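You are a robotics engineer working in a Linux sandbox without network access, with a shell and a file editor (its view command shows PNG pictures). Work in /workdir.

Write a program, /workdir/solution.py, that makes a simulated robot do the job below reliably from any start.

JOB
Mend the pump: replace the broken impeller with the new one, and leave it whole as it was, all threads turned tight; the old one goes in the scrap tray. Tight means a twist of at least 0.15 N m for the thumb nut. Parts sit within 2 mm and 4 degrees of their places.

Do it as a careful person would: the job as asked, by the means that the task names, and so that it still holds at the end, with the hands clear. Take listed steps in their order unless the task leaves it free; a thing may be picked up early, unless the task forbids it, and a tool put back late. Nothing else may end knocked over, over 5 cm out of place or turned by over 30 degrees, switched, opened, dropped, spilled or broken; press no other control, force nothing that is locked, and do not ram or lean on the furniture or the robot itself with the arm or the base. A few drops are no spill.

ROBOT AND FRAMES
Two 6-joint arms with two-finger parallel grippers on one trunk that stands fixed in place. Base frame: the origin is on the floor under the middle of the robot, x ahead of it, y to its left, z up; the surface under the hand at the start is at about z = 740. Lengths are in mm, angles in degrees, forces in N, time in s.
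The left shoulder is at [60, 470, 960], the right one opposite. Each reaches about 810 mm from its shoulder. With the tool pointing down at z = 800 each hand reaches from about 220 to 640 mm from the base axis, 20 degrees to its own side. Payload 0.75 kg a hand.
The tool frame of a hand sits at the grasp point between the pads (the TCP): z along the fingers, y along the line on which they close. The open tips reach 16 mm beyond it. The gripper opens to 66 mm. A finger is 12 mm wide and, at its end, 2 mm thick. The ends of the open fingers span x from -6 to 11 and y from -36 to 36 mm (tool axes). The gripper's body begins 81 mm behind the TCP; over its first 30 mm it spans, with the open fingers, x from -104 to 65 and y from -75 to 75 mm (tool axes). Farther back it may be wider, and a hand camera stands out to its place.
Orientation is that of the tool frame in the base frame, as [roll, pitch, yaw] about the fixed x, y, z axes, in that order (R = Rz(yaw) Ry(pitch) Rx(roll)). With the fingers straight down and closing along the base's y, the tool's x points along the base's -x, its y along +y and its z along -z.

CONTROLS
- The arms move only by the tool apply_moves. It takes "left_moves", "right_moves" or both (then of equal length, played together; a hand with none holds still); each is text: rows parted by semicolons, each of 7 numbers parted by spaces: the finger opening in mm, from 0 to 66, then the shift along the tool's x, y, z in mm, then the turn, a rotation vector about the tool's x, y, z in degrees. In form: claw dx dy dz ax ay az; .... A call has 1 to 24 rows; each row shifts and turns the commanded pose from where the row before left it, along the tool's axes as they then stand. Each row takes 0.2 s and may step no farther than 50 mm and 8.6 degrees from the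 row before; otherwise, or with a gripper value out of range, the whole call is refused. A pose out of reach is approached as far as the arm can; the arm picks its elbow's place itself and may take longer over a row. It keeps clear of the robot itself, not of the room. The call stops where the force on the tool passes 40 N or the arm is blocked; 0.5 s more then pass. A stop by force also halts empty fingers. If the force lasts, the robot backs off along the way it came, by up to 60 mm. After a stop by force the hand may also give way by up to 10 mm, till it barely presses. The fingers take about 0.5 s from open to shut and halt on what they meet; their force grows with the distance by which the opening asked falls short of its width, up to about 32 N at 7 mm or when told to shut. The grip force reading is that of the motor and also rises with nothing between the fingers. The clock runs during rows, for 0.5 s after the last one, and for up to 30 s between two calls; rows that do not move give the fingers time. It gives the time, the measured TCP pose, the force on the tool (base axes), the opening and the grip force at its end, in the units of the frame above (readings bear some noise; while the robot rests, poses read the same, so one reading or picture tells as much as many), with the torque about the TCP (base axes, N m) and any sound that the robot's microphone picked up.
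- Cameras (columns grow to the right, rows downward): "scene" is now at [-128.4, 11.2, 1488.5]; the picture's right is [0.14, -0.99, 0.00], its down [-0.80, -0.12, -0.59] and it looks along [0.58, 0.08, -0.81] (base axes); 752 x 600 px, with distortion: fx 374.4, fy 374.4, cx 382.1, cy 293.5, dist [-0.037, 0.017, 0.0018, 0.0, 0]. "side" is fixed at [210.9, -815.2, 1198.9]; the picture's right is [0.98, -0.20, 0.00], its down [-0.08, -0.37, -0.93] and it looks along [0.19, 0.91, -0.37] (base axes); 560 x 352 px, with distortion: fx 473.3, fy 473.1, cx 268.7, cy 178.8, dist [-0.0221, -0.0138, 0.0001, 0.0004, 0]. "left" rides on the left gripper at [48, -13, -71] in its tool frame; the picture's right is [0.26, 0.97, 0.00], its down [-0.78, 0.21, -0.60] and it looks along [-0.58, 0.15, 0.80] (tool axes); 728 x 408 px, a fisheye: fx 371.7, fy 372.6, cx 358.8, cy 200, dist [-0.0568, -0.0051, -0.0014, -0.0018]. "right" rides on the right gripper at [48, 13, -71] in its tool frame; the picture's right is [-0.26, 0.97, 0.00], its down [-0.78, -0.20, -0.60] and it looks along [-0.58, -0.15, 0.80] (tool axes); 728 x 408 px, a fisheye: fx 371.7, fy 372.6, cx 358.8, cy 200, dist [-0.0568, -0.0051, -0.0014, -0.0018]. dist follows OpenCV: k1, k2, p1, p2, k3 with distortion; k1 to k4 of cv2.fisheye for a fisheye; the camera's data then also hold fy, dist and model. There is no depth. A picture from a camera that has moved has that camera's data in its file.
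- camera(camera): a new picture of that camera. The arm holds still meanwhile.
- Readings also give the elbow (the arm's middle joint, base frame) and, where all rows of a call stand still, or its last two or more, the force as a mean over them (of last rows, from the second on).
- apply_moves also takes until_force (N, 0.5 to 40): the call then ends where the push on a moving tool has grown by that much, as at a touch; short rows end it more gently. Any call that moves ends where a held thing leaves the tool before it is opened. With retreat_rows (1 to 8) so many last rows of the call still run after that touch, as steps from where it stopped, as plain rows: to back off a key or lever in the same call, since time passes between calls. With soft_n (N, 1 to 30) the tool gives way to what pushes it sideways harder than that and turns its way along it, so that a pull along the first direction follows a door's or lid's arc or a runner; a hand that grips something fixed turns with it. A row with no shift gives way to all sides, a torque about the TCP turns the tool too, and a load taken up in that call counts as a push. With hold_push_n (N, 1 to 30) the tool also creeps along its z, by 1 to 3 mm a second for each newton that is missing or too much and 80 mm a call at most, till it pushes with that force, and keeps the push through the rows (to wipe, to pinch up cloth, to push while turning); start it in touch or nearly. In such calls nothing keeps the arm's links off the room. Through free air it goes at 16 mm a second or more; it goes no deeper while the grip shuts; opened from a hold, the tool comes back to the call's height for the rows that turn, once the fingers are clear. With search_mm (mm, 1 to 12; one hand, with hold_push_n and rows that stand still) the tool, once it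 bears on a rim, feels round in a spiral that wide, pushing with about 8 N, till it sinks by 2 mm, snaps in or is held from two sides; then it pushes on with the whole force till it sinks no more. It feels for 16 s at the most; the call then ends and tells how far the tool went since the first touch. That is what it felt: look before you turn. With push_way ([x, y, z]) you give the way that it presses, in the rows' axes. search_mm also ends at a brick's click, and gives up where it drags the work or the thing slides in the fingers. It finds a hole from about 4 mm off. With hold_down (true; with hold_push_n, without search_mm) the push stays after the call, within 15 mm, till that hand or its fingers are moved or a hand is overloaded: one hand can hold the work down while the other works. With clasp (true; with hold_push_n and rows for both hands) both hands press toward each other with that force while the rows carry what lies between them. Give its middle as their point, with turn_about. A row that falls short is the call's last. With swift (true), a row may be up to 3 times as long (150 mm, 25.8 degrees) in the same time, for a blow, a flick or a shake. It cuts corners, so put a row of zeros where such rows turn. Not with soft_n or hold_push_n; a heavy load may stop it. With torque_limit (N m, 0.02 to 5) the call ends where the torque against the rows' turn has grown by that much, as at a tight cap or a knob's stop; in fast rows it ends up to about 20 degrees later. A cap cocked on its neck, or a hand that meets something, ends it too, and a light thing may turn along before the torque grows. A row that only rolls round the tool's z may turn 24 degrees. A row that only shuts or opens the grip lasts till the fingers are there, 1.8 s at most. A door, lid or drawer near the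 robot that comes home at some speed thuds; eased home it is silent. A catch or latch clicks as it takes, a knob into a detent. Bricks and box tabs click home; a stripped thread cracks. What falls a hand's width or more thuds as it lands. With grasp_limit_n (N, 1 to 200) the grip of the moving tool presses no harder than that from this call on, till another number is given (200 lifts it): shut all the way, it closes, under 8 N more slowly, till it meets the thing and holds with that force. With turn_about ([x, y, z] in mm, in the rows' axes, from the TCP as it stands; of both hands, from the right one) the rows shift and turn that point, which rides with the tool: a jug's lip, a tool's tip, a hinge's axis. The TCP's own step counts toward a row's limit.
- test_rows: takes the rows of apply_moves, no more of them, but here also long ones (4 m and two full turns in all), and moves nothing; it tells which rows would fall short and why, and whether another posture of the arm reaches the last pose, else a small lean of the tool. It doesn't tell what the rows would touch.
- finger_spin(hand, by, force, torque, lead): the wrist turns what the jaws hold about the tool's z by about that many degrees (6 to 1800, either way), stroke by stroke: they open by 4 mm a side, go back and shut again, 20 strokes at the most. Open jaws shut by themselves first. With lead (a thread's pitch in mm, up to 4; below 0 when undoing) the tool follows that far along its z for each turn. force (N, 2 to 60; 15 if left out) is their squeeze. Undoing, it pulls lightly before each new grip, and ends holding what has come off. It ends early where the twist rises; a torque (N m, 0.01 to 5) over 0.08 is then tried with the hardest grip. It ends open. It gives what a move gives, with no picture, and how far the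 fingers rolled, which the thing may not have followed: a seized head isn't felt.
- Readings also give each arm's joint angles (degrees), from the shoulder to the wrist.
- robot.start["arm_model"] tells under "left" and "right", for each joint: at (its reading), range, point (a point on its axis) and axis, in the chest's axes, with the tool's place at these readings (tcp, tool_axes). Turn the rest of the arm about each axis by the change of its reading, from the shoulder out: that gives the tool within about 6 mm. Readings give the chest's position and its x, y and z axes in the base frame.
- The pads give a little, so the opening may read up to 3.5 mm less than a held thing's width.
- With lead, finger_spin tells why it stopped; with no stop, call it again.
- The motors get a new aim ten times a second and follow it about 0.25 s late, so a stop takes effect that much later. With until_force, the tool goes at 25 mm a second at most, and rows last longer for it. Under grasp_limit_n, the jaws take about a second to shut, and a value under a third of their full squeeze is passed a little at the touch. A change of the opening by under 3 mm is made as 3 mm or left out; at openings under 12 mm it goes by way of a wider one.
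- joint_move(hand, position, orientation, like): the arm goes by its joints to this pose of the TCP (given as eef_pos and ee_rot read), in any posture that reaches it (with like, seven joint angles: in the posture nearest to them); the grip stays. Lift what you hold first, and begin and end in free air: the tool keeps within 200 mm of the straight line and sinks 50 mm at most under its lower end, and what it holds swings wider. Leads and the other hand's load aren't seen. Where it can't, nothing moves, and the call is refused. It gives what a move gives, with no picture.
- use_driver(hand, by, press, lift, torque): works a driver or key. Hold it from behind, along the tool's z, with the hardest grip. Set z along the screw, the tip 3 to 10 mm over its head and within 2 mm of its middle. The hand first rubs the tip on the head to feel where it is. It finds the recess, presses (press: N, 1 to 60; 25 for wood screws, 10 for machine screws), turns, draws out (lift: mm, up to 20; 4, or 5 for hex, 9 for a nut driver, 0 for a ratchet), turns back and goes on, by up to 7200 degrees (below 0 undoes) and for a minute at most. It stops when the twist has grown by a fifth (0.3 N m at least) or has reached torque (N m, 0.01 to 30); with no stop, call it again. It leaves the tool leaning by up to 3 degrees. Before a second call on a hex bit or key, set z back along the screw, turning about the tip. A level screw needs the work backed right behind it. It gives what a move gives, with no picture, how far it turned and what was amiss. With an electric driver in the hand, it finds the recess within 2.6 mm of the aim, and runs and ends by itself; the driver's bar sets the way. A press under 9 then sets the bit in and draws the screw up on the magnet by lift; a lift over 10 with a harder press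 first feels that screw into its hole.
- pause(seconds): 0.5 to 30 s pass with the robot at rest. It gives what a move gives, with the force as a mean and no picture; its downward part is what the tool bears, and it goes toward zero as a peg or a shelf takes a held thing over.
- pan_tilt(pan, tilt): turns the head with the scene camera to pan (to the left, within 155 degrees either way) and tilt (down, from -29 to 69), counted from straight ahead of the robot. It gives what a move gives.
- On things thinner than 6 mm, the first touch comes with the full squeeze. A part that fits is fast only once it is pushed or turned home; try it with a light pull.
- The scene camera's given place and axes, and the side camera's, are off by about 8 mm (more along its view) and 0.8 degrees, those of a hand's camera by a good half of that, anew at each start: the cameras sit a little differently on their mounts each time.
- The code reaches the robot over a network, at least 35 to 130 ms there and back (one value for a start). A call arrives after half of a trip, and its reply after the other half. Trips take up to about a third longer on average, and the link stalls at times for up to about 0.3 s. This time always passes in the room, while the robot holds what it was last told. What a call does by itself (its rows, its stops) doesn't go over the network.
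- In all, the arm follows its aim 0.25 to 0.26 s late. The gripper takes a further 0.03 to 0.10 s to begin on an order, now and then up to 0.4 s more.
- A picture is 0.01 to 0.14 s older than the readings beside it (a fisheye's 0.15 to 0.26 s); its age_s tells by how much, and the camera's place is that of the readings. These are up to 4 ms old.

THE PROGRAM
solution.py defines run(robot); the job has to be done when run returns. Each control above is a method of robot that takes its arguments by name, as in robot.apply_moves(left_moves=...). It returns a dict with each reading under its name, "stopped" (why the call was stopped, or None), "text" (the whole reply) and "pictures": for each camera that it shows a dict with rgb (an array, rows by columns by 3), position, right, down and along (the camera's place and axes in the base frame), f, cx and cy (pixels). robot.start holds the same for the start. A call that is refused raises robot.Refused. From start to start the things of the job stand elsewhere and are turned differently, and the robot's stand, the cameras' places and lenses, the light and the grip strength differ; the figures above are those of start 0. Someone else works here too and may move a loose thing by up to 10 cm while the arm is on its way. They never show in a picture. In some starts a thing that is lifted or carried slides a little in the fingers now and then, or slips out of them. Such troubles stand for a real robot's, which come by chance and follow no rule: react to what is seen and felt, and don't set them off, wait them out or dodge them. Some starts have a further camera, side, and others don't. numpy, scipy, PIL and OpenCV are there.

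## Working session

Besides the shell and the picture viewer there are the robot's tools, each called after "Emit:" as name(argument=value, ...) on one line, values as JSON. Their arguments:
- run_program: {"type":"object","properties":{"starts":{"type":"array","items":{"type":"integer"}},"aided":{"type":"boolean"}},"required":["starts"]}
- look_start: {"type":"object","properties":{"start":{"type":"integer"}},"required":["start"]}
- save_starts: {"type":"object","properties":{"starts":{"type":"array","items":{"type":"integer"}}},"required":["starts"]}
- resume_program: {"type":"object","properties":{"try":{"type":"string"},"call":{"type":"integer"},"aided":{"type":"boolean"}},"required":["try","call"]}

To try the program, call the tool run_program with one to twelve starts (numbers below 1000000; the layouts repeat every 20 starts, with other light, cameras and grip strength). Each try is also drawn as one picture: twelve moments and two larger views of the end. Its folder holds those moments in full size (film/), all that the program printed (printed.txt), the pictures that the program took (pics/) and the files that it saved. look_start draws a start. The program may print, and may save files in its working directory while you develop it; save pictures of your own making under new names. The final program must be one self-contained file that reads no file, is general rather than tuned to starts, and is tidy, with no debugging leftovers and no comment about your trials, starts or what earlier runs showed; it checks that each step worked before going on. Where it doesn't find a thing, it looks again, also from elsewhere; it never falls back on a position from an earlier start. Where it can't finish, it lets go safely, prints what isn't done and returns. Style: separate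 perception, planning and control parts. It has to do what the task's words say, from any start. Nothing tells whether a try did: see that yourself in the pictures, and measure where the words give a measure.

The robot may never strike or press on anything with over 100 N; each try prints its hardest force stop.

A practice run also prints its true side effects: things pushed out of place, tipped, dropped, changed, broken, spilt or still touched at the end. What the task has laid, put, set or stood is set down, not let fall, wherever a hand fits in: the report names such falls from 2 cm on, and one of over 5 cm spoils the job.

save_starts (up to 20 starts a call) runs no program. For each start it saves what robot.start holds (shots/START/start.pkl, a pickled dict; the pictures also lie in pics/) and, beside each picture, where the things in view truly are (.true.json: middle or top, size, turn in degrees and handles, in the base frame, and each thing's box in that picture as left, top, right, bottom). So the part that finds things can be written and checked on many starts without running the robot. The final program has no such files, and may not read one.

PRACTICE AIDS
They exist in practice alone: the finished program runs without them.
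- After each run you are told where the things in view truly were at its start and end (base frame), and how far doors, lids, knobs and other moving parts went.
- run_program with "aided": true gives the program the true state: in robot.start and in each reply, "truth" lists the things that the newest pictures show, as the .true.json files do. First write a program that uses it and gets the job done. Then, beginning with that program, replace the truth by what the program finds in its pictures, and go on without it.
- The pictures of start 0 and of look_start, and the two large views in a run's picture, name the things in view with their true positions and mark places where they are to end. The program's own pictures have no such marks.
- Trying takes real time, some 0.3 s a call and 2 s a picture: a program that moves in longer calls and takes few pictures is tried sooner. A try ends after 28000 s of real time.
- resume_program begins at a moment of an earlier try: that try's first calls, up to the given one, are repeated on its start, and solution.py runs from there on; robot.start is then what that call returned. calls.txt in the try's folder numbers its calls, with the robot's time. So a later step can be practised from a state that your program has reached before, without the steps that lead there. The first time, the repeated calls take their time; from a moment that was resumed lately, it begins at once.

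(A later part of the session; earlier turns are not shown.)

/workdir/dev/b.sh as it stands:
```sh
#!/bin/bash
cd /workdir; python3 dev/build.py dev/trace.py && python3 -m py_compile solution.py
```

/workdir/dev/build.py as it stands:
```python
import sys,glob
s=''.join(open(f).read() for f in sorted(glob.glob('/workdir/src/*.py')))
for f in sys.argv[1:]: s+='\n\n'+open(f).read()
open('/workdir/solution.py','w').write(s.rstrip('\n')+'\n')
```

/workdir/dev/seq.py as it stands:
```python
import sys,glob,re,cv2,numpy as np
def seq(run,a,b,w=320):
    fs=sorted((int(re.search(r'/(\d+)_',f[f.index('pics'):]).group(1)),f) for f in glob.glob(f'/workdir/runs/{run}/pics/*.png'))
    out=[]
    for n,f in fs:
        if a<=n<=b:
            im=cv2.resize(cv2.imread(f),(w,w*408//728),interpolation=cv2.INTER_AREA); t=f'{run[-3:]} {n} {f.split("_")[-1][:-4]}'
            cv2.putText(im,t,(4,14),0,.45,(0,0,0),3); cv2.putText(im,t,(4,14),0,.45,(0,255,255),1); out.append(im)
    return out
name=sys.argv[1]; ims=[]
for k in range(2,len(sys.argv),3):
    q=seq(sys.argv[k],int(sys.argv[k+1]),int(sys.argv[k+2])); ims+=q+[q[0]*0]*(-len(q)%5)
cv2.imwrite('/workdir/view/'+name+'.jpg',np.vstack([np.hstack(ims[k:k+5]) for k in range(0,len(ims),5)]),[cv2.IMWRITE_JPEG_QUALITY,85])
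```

View /workdir/view/s310.jpg

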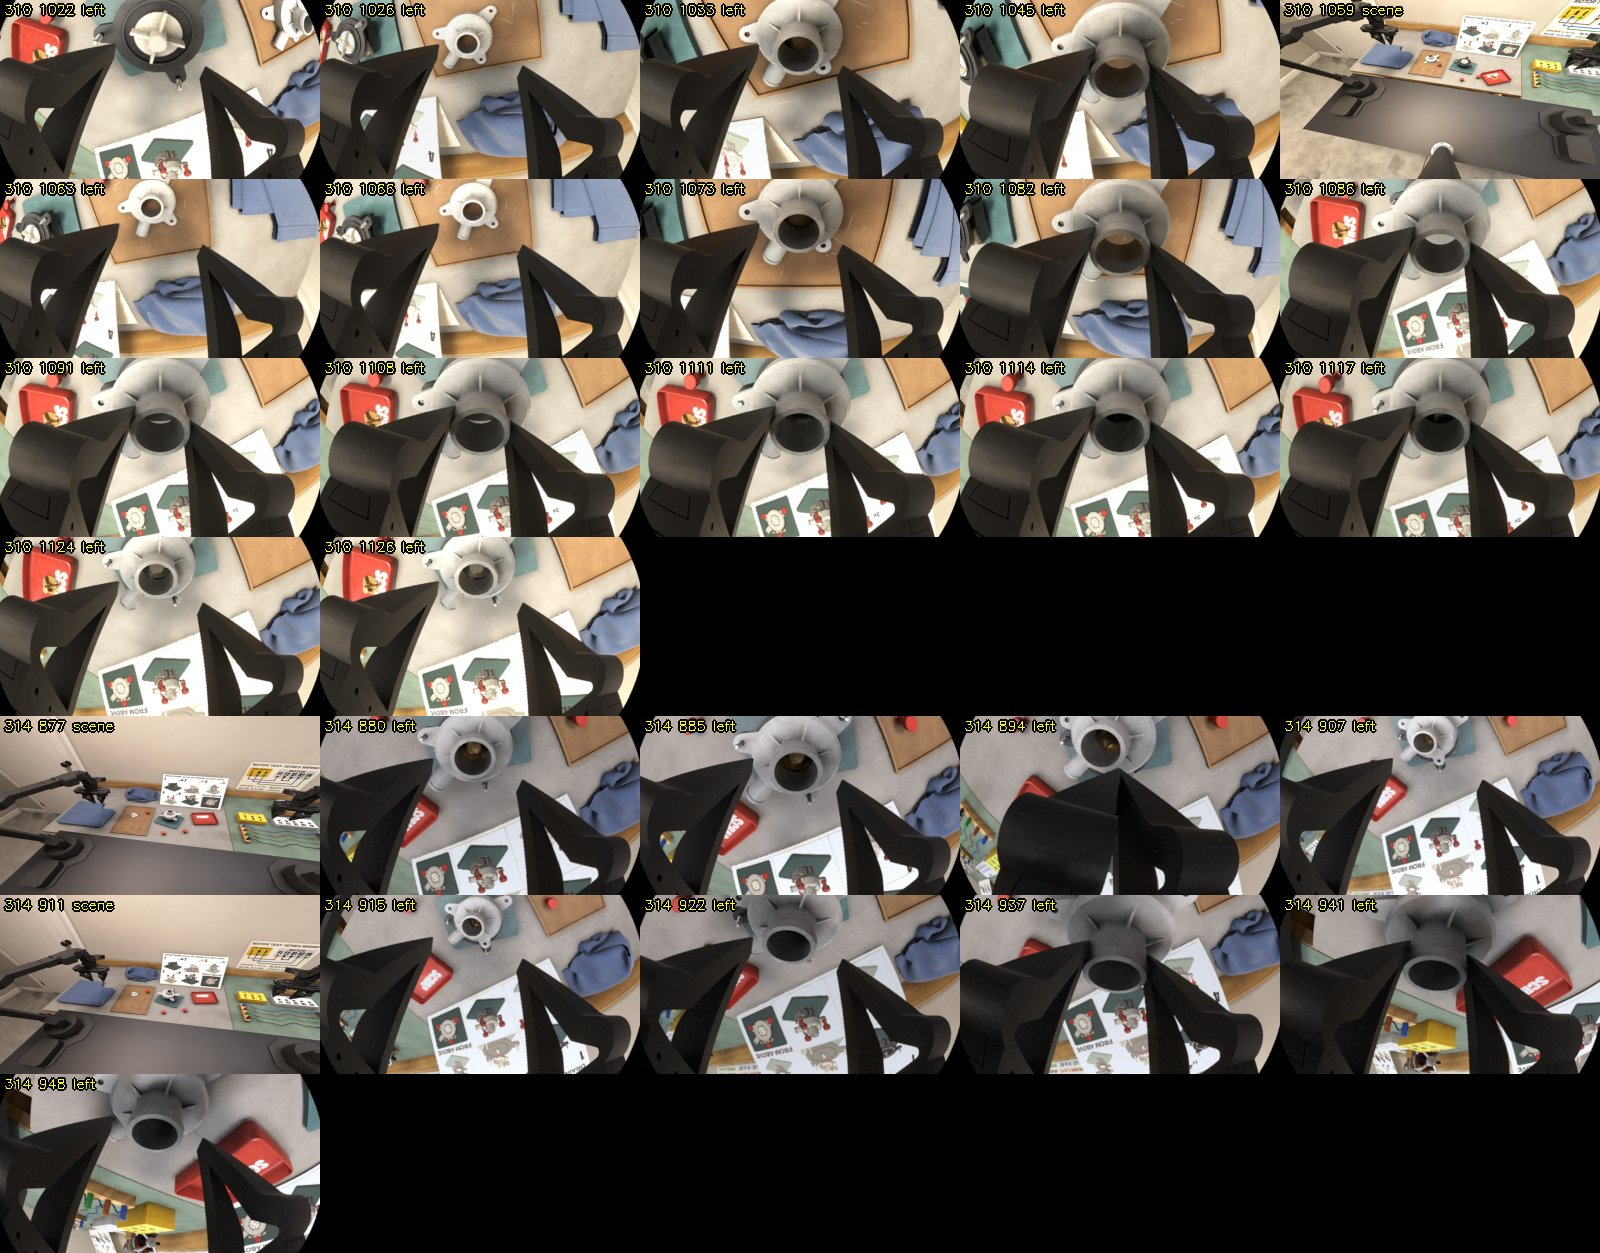

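View /workdir/view/s305.jpg

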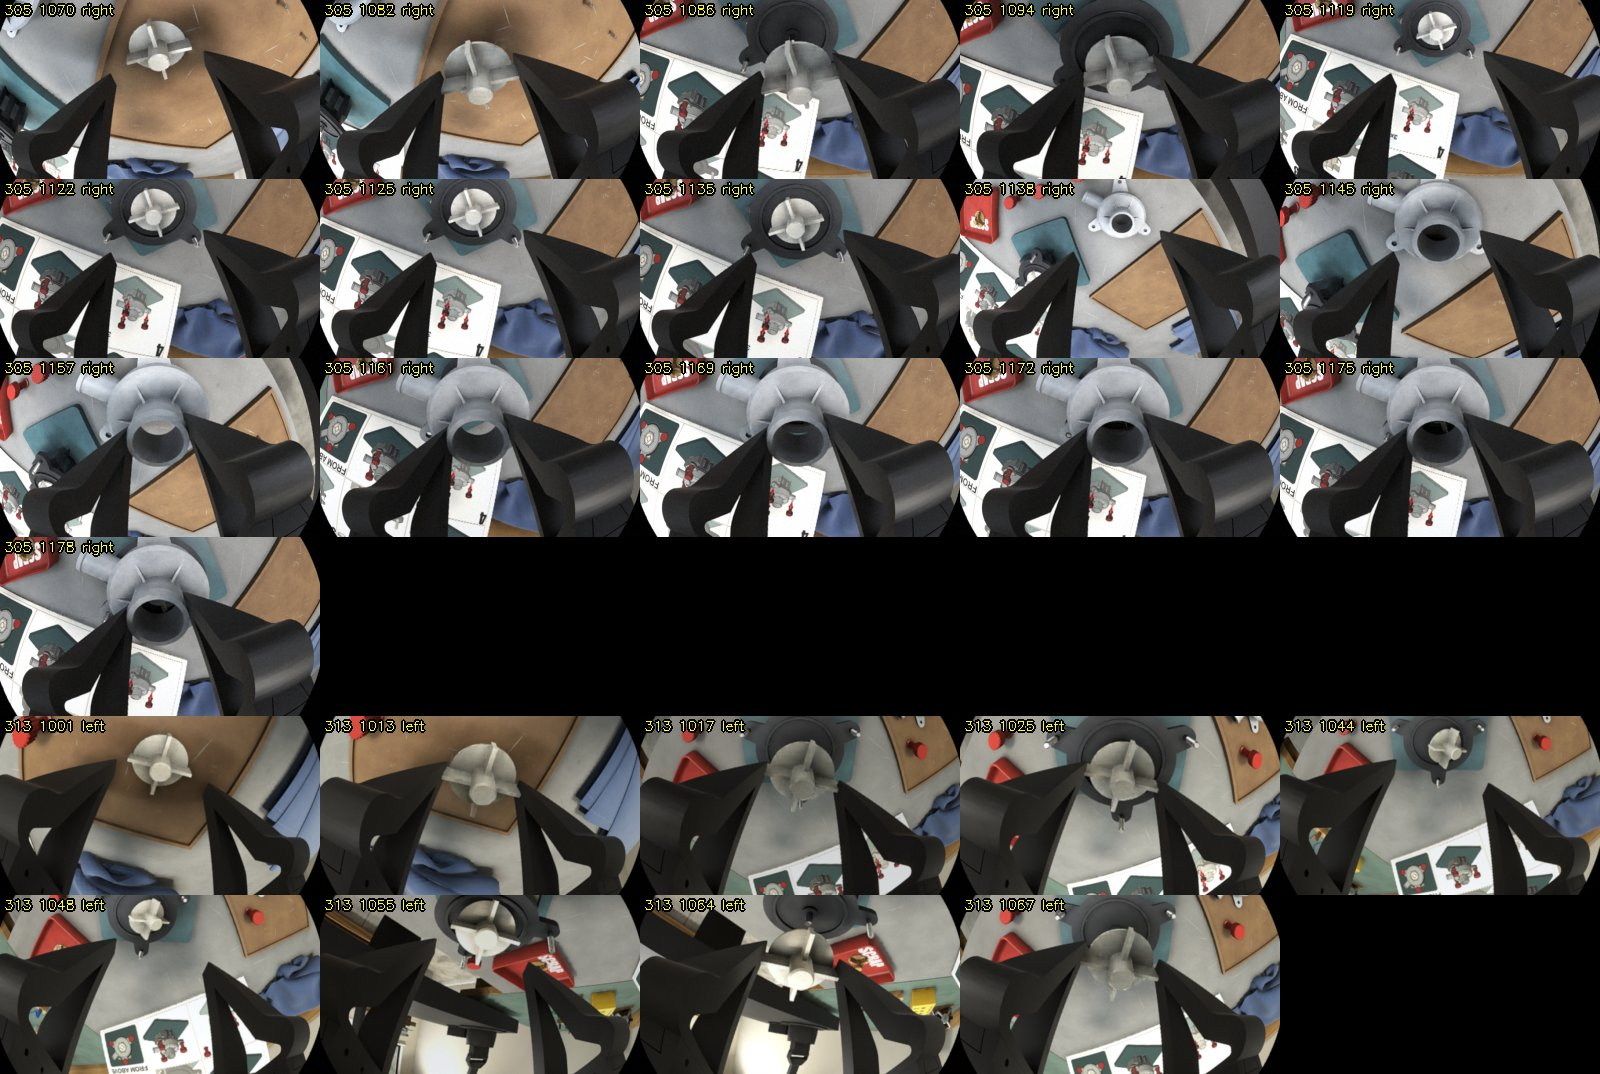

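```bash
cd /workdir; for r in 038 039 040 041 042 043 044 048; do echo "== $r $(ls -d runs/${r}_* | wc -l)"; grep -H "Mishap\|does not stand" runs/${r}_*/printed.txt | sed 's/runs\/[0-9]*_start//; s/\/printed.txt:/ /; s/Mishap: //; s/stopped.*hand)://; s/; the commanded.*//' | cut -c1-90; done; python3 dev/seq.py s302 048_start302 455 473 048_start302 1215 1258 048_start313 1644 1705
```

```text
== 038 12
0 the cover has slid in the fingers.
11 the new impeller is gone.
14 the new impeller is gone.
15 the new impeller does not snap on.
15 the new impeller does not snap on.
15 the new impeller does not snap on.
15 the new impeller does not snap on.
15 the new impeller does not snap on.
3 the new impeller does not snap on.
3 the new impeller does not snap on.
3 the new impeller does not snap on.
3 the new impeller does not snap on.
3 the new impeller does not snap on.
5 it found no way there; nothing moved.
5 it found no way there; nothing moved.
5 it found no way there; nothing moved.
5 it found no way there; nothing moved.
5 it found no way there; nothing moved.
8 the cover has slid in the fingers.
== 039 8
== 040 12
21 the thumb nut is gone.
21 the thumb nut is nowhere to be seen.
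21 the right arm  the force on the tool passed its limit at 48 N (the readings are from af
21 the right arm  the force on the tool passed its limit at 56 N (the readings are from af
21 the right arm  the force on the tool passed its limit at 48 N (the readings are from af
23 the new impeller is gone.
30 the left hand does not get to its place.
30 the thumb nut is not down tight.
38 the fingers did not close on the new impeller.
38 the new impeller has slid in the fingers.
== 041 12
40 the held thing left the tool.
40 the cover is nowhere to be seen.
40 the cover is nowhere to be seen.
40 the cover is nowhere to be seen.
40 the cover is nowhere to be seen.
40 the cover is nowhere to be seen.
40 the cover is nowhere to be seen.
41 the held thing left the tool.
41 the held thing left the tool.
41 the held thing left the tool.
41 the held thing left the tool.
43 the held thing left the tool.
43 the thumb nut is gone.
43 the thumb nut is gone.
43 the thumb nut is gone.
43 the thumb nut is gone.
43 the thumb nut does not sit in the fingers.
43 the held thing left the tool.
43 it found no way there; nothing moved.
43 it found no way there; nothing moved.
43 it found no way there; nothing moved.
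43 it found no way there; nothing moved.
43 it found no way there; nothing moved.
43 it found no way there; nothing moved.
46 the held thing left the tool.
46 the held thing left the tool.
46 The thumb nut does not stand where it was set down.
46 The thumb nut does not stand where it was set down.
46 the thumb nut is gone.
46 it found no way there; nothing moved.
46 it found no way there; nothing moved.
46 the held thing left the tool.
46 the held thing left the tool.
47 the held thing left the tool.
47 the held thing left the tool.
47 the held thing left the tool.
47 the right arm  the force on the tool passed its limit at 58 N (the readings are from af
47 the right arm  the force on the tool passed its limit at 47 N (the readings are from af
47 the right arm  the force on the tool passed its limit at 62 N (the readings are from af
47 the right arm  the force on the tool passed its limit at 44 N (the readings are from af
47 the thumb nut is gone.
47 the right arm  the force on the tool passed its limit at 40 N (the readings are from af
48 the right arm  the force on the tool passed its limit at 42 N (the readings are from af
48 the held thing left the tool.
48 the new impeller is gone.
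48 the new impeller is gone.
48 the new impeller is gone.
48 the new impeller is gone.
48 the new impeller is gone.
48 the new impeller is gone.
49 the held thing left the tool.
49 the held thing left the tool.
49 the held thing left the tool.
49 the new impeller is nowhere to be seen.
49 the new impeller is nowhere to be seen.
49 the new impeller is nowhere to be seen.
49 the new impeller is nowhere to be seen.
49 the new impeller is nowhere to be seen.
49 the new impeller is gone.
52 the held thing left the tool.
52 The thumb nut does not stand where it was set down.
52 the thumb nut is gone.
52 the held thing left the tool.
52 the right arm  the force on the tool passed its limit at 50 N (the readings are from af
52 the right arm  the force on the tool passed its limit at 64 N (the readings are from af
52 the right arm  the force on the tool passed its limit at 47 N (the readings are from af
52 the right arm  the force on the tool passed its limit at 42 N (the readings are from af
52 the right arm  the force on the tool passed its limit at 40 N (the readings are from af
52 the thumb nut is gone.
53 the held thing left the tool.
53 the held thing left the tool.
53 The thumb nut does not stand where it was set down.
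53 The thumb nut does not stand where it was set down.
53 the fingers did not close on the thumb nut.
53 the held thing left the tool.
53 the left arm  the held thing left the tool
53 the left arm  the held thing left the tool
53 The thumb nut does not stand where it was set down.
53 the fingers did not close on the thumb nut.
53 The thumb nut does not stand where it was set down.
57 the held thing left the tool.
57 the held thing left the tool.
57 it found no way there; nothing moved.
57 it found no way there; nothing moved.
57 it found no way there; nothing moved.
57 it found no way there; nothing moved.
57 it found no way there; nothing moved.
57 it found no way there; nothing moved.
57 it found no way there; nothing moved.
58 the held thing left the tool.
58 the held thing left the tool.
58 the held thing left the tool.
59 the held thing left the tool.
59 the left hand does not get to its place.
59 the pump is not where it was.
== 042 12
60 the held thing left the tool.
60 the held thing left the tool.
60 the broken impeller is nowhere to be seen.
60 the broken impeller is nowhere to be seen.
60 the broken impeller is nowhere to be seen.
60 the broken impeller is nowhere to be seen.
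60 the broken impeller is nowhere to be seen.
60 the broken impeller is nowhere to be seen.
61 the held thing left the tool.
61 the held thing left the tool.
61 the held thing left the tool.
61 the cover is gone.
61 the held thing left the tool.
63 the held thing left the tool.
63 the held thing left the tool.
63 the held thing left the tool.
63 the held thing left the tool.
66 the held thing left the tool.
66 the held thing left the tool.
66 the thumb nut lies where no hand can safely take it.
66 the thumb nut lies where no hand can safely take it.
66 the thumb nut lies where no hand can safely take it.
66 the thumb nut lies where no hand can safely take it.
66 the thumb nut lies where no hand can safely take it.
66 the thumb nut lies where no hand can safely take it.
67 the held thing left the tool.
67 the held thing left the tool.
67 the held thing left the tool.
67 the held thing left the tool.
68 the right arm  the force on the tool passed its limit at 40 N (the readings are from af
68 the held thing left the tool.
69 the held thing left the tool.
69 the held thing left the tool.
69 the held thing left the tool.
69 the held thing left the tool.
72 the held thing left the tool.
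72 the held thing left the tool.
72 the held thing left the tool.
72 the held thing left the tool.
73 the held thing left the tool.
73 the left hand does not get to its place.
73 the left arm  the force on the tool passed its limit at 40 N (the readings are from aft
73 the left hand does not get to its place.
73 the held thing left the tool.
73 the held thing left the tool.
73 The thumb nut does not stand where it was set down.
73 the thumb nut is nowhere to be seen.
73 the thumb nut is nowhere to be seen.
73 the thumb nut is nowhere to be seen.
73 the thumb nut is nowhere to be seen.
73 the thumb nut is nowhere to be seen.
73 the thumb nut is nowhere to be seen.
73 the thumb nut is nowhere to be seen.
77 the held thing left the tool.
77 the held thing left the tool.
77 the held thing left the tool.
77 The thumb nut does not stand where it was set down.
77 the held thing left the tool.
77 the thumb nut has slid in the fingers.
78 the thumb nut is not on the pump.
78 the thumb nut is not on the pump.
78 the thumb nut is not on the pump.
78 the thumb nut is not on the pump.
78 the thumb nut is not on the pump.
78 the thumb nut is not on the pump.
78 the thumb nut is not on the pump.
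79 the held thing left the tool.
79 the new impeller is nowhere to be seen.
79 the new impeller is nowhere to be seen.
79 the new impeller is nowhere to be seen.
79 the new impeller is nowhere to be seen.
79 the new impeller is nowhere to be seen.
79 the new impeller is nowhere to be seen.
== 043 12
80 the new impeller is gone.
80 the cover has slid in the fingers.
84 the thumb nut is gone.
== 044 12
110 the thumb nut is not down tight.
111 the right hand does not get to its place.
115 the thumb nut is not down tight.
116 the thumb nut has slid in the fingers.
117 the new impeller is gone.
167 the new impeller is gone.
== 048 12
301 the right hand does not get to its place.
302 The thumb nut does not stand where it was set down.
302 the thumb nut is gone.
305 the right arm  the held thing left the tool
310 the left arm  the held thing left the tool
310 the left arm  the held thing left the tool
312 the new impeller has slid in the fingers.
313 the left arm  the held thing left the tool
313 the thumb nut is gone.
314 the cover does not sit in the fingers.
314 the left arm  the held thing left the tool
314 the new impeller has slid in the fingers.
319 the thumb nut is gone.
```

View /workdir/view/s302.jpg

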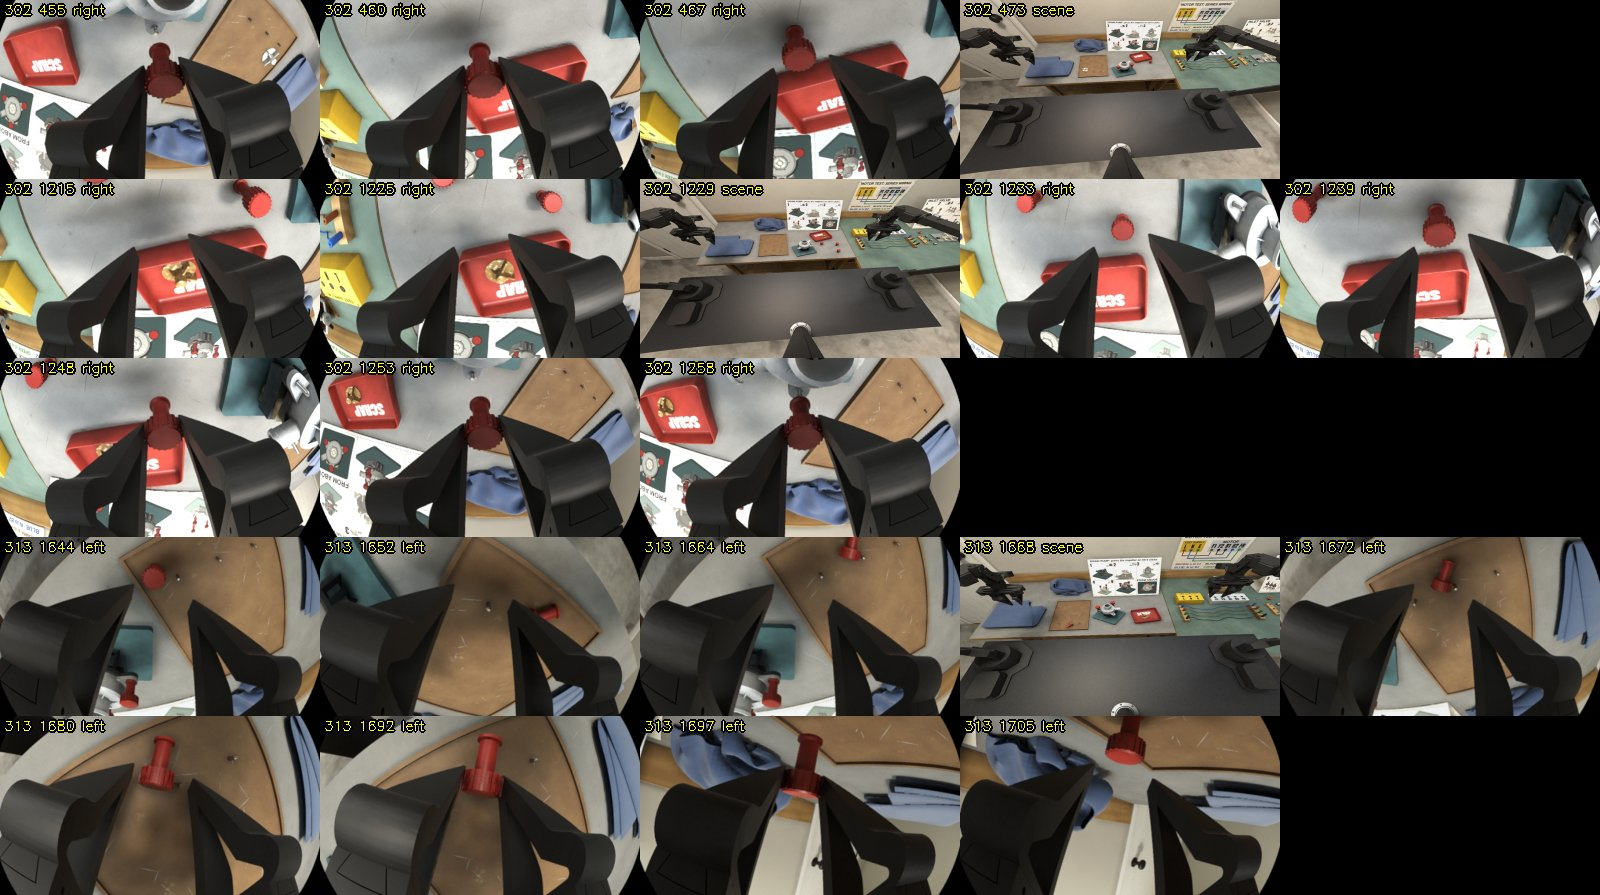

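```bash
cd /workdir; sed -n '1025,1045p' runs/048_start313/calls.txt | tr '\n' ';'; echo; sed -n '1094,1119p' runs/048_start305/calls.txt | tr '\n' ';'
```

```text
1025 1321.3 s camera;1026 1322.8 s joint_move;1027 1323.9 s pause;1028 1324.0 s camera;1029 1325.0 s joint_move;1030 1326.1 s pause;1031 1326.1 s camera;1032 1327.0 s joint_move;1033 1328.1 s pause;1034 1328.2 s camera;1035 1329.2 s apply_moves;1036 1331.0 s apply_moves;1037 1332.5 s apply_moves;1038 1333.5 s apply_moves;1039 1334.6 s pause;1040 1334.6 s camera;1041 1335.8 s pause;1042 1335.9 s camera;1043 1337.5 s apply_moves;1044 1338.9 s apply_moves;1045 1339.8 s joint_move;
1094 1428.5 s apply_moves;1095 1429.6 s pause;1096 1429.7 s camera;1097 1431.3 s apply_moves;1098 1433.5 s apply_moves;1099 1434.6 s pause;1100 1434.7 s camera;1101 1436.3 s apply_moves;1102 1437.2 s joint_move;1103 1438.2 s joint_move;1104 1439.8 s apply_moves;1105 1440.7 s joint_move;1106 1441.6 s joint_move;1107 1442.7 s pause;1108 1442.8 s camera;1109 1443.8 s joint_move;1110 1444.9 s pause;1111 1445.0 s camera;1112 1446.0 s joint_move;1113 1447.1 s pause;1114 1447.2 s camera;1115 1448.2 s joint_move;1116 1449.3 s pause;1117 1449.4 s camera;1118 1450.4 s apply_moves;1119 1452.5 s apply_moves;
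```

```bash
cd /workdir; grep -n "left the tool" runs/047_start225/dev.txt | cut -c1-120; n=$(grep "!! .*left the tool" runs/047_start225/dev.txt | tail -2 | head -1 | awk '{print $1}'); grep -vE "see_standing>|plan_sweep|stroke>" runs/047_start225/dev.txt | awk '/SLIP/{c++} c==1' | head -48 | cut -c1-170; diff <(sed -n '/^class Arm/,/^class Eyes/p' dev/final_044.py) <(sed -n '/^class Arm/,/^class Eyes/p' dev/final_047.py) | head -30
```

```text
237: 492  586  recover ***** the held thing left the tool
239: 497  592   !! stopped in row 3 (right hand): the held thing left the tool; the comma
240: 497  592  recover ***** the right arm stopped: stopped in row 3 (right hand): the held thing left the tool; the com
300: 616  732  recover ***** the held thing left the tool
 491  583    ## SLIP thumb nut (498.6 -52.4 832.6 y0.6 t0.4)
 492  586  recover ***** the held thing left the tool
 495  589   grip> p [ 327.8  402.8 1020.4] F [ 1.8 -1.1 -2.2] tw -0.06 gap 66.1
 497  592   !! stopped in row 3 (right hand): the held thing left the tool; the comma
 497  592  recover ***** the right arm stopped: stopped in row 3 (right hand): the held thing left the tool; the commanded pose is now the measured one
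 500  595   grip> p [ 327.2  401.2 1022.5] F [ 2.6 -1.3 -1.4] tw -0.07 gap 66.1
 503  598   grip> p [496.8 -49.4 872.9] F [ 0.2  1.2 -3.4] tw 0.08 gap 30.0
 504  600   find_lost thumb nut
 508  602    see_pump> 0.85/474 d [ 0.5  0.2 -0.9 -0.  -0.2  0.2] (488.7 -104.1 739.1 y-125.5 t0.2) true [488, -99, 784] y-125 t0
 512  606    sight_loose> True thumb nut at (498.6 -52.4 818.0 y-125.5 t0.0) -> (498.0 -52.9 817.5 y-125.5 t0.0) true [497, -48, 836] y-166 t0
 512  606  mount ===== thumb nut
 516  610   see_pump> 0.88/73 d [-1.1 -0.1  0.2 -0.   0.1 -0.2] (489.7 -102.5 740.2 y-125.7 t0.1) true [488, -99, 784] y-125 t0
 518  611   see_pump> 0.86/73 d [-0.6 -0.1  0.1 -0.1  0.1 -0. ] (489.7 -102.5 740.1 y-125.6 t0.1) true [488, -99, 784] y-125 t0
 518  611   sight_mounted> thumb nut [ 0.  -0.   3.8  0.1 -0.1  0. ] true [497, -48, 836] y-166 t0
 518  611  ## RESULT mount True 88 s
 518  611  ## BEGIN remove again
 518  611  remove ===== thumb nut
 522  616   survey> pump (489.6 -103.0 740.0 y-125.6 t0.0) board (380.9 125.2 740.0 y-93.0 t0.0) true [370, 133, 749] y-92 t0 tray (512.8 -304.3 740.0 y-155.7 t0.0) true 
 526  622   see_pump> 0.94/54 d [ 0.3 -0.2 -0.  -0.   0.  -0.2] (489.3 -103.1 740.0 y-125.8 t0.0) true [488, -99, 784] y-125 t0
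 529  626   settle> n1 [ 0.8 -0.2  0.2] reach 575
 531  627   see_pump> 0.88/139 d [ 0.3 -0.3  0.2  0.   0.1 -0.1] (489.1 -103.1 740.2 y-125.8 t0.1) true [488, -99, 784] y-125 t0
 531  627   sight_mounted> thumb nut [0.4 0.  4.9 0.  0.1 0. ] true [497, -48, 836] y-166 t0
 534  630   settle> n1 [0.6 0.1 0. ] reach 571
 543  642   settle> n1 [ 0.1 -0.1  0.4] reach 575
 545  643   see_pump> 0.93/138 d [ 0.1  0.1  0.   0.   0.  -0.1] (489.4 -103.2 740.0 y-125.8 t0.1) true [488, -99, 784] y-125 t0
 545  643   sight_mounted> thumb nut [ 0.1 -0.   4.4  0.  -0.2  0. ] true [497, -48, 836] y-160 t0
 551  650   settle> n2 [-0.1 -0.3  0.5] reach 571
 560  662   settle> n1 [ 0.3 -0.6  0.2] reach 575
 562  663   see_pump> 0.90/145 d [ 0.  -0.1  0.1  0.   0.1  0.1] (489.1 -103.1 740.1 y-125.7 t0.1) true [488, -99, 784] y-125 t0
 562  663   sight_mounted> thumb nut [ 0.  -0.   4.1  0.1 -0.  -0. ] true [497, -48, 836] y-160 t0
 565  666   settle> n1 [ 0.3 -0.1  0.5] reach 571
 584  694   settle> n1 [-0.4  0.4  0.9] reach 575
 586  695   see_pump> 0.88/145 d [-0.1 -0.3 -0.1  0.   0.   0.2] (489.0 -102.9 739.9 y-125.5 t0.0) true [488, -98, 784] y-125 t0
 586  695   sight_mounted> thumb nut [ 0.1 -0.1  4.6  0.1 -0.1  0. ] true [496, -47, 836] y-159 t0
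 589  699   settle> n1 [-0.1 -0.1 -0.2] reach 571
 596  708   take thumb nut right h44 l11 c11.0 r0.0
 600  712    see_pump> 0.83/240 d [-0.8 -0.4 -0.1 -0.2  0.   0.3] (489.2 -102.3 739.9 y-125.3 t0.2) true [488, -98, 784] y-125 t0
 603  716    settle> n1 [-0.2  0.7  0.6] reach 579
 605  717    see_pump> 0.82/233 d [ 0.3  0.   0.   0.  -0.1  0.1] (489.2 -103.2 740.0 y-125.3 t0.1) true [488, -98, 784] y-125 t0
 605  717    sight_mounted> thumb nut [ 0.4 -0.3  4.8  0.1  0.1  0. ] true [496, -47, 836] y-159 t0
 608  720    settle> n1 [0.  0.1 0.2] reach 575
 610  723    grip> p [497.5 -52.1 846.1] F [ 2.1  1.2 -0.4] tw 0.10 gap 22.4
 615  728    see_held> 0.69/54 d [-0.4 -0.  -0.6 -0.1 -0.1  0. ] (495.8 -50.5 858.5 y-125.2 t0.7) true [494, -46, 877] y-159 t0
 615  728   take> True p [495.3 -51.  887.4] F [ 0.9  0.4 -4. ] tw -0.13 gap 22.4
 615  728   set_down thumb nut (378.0 -204.0 740.0 y0.0 t0.0)
```

```bash
cd /workdir; dev/b.sh
```

```text
(no output)
```

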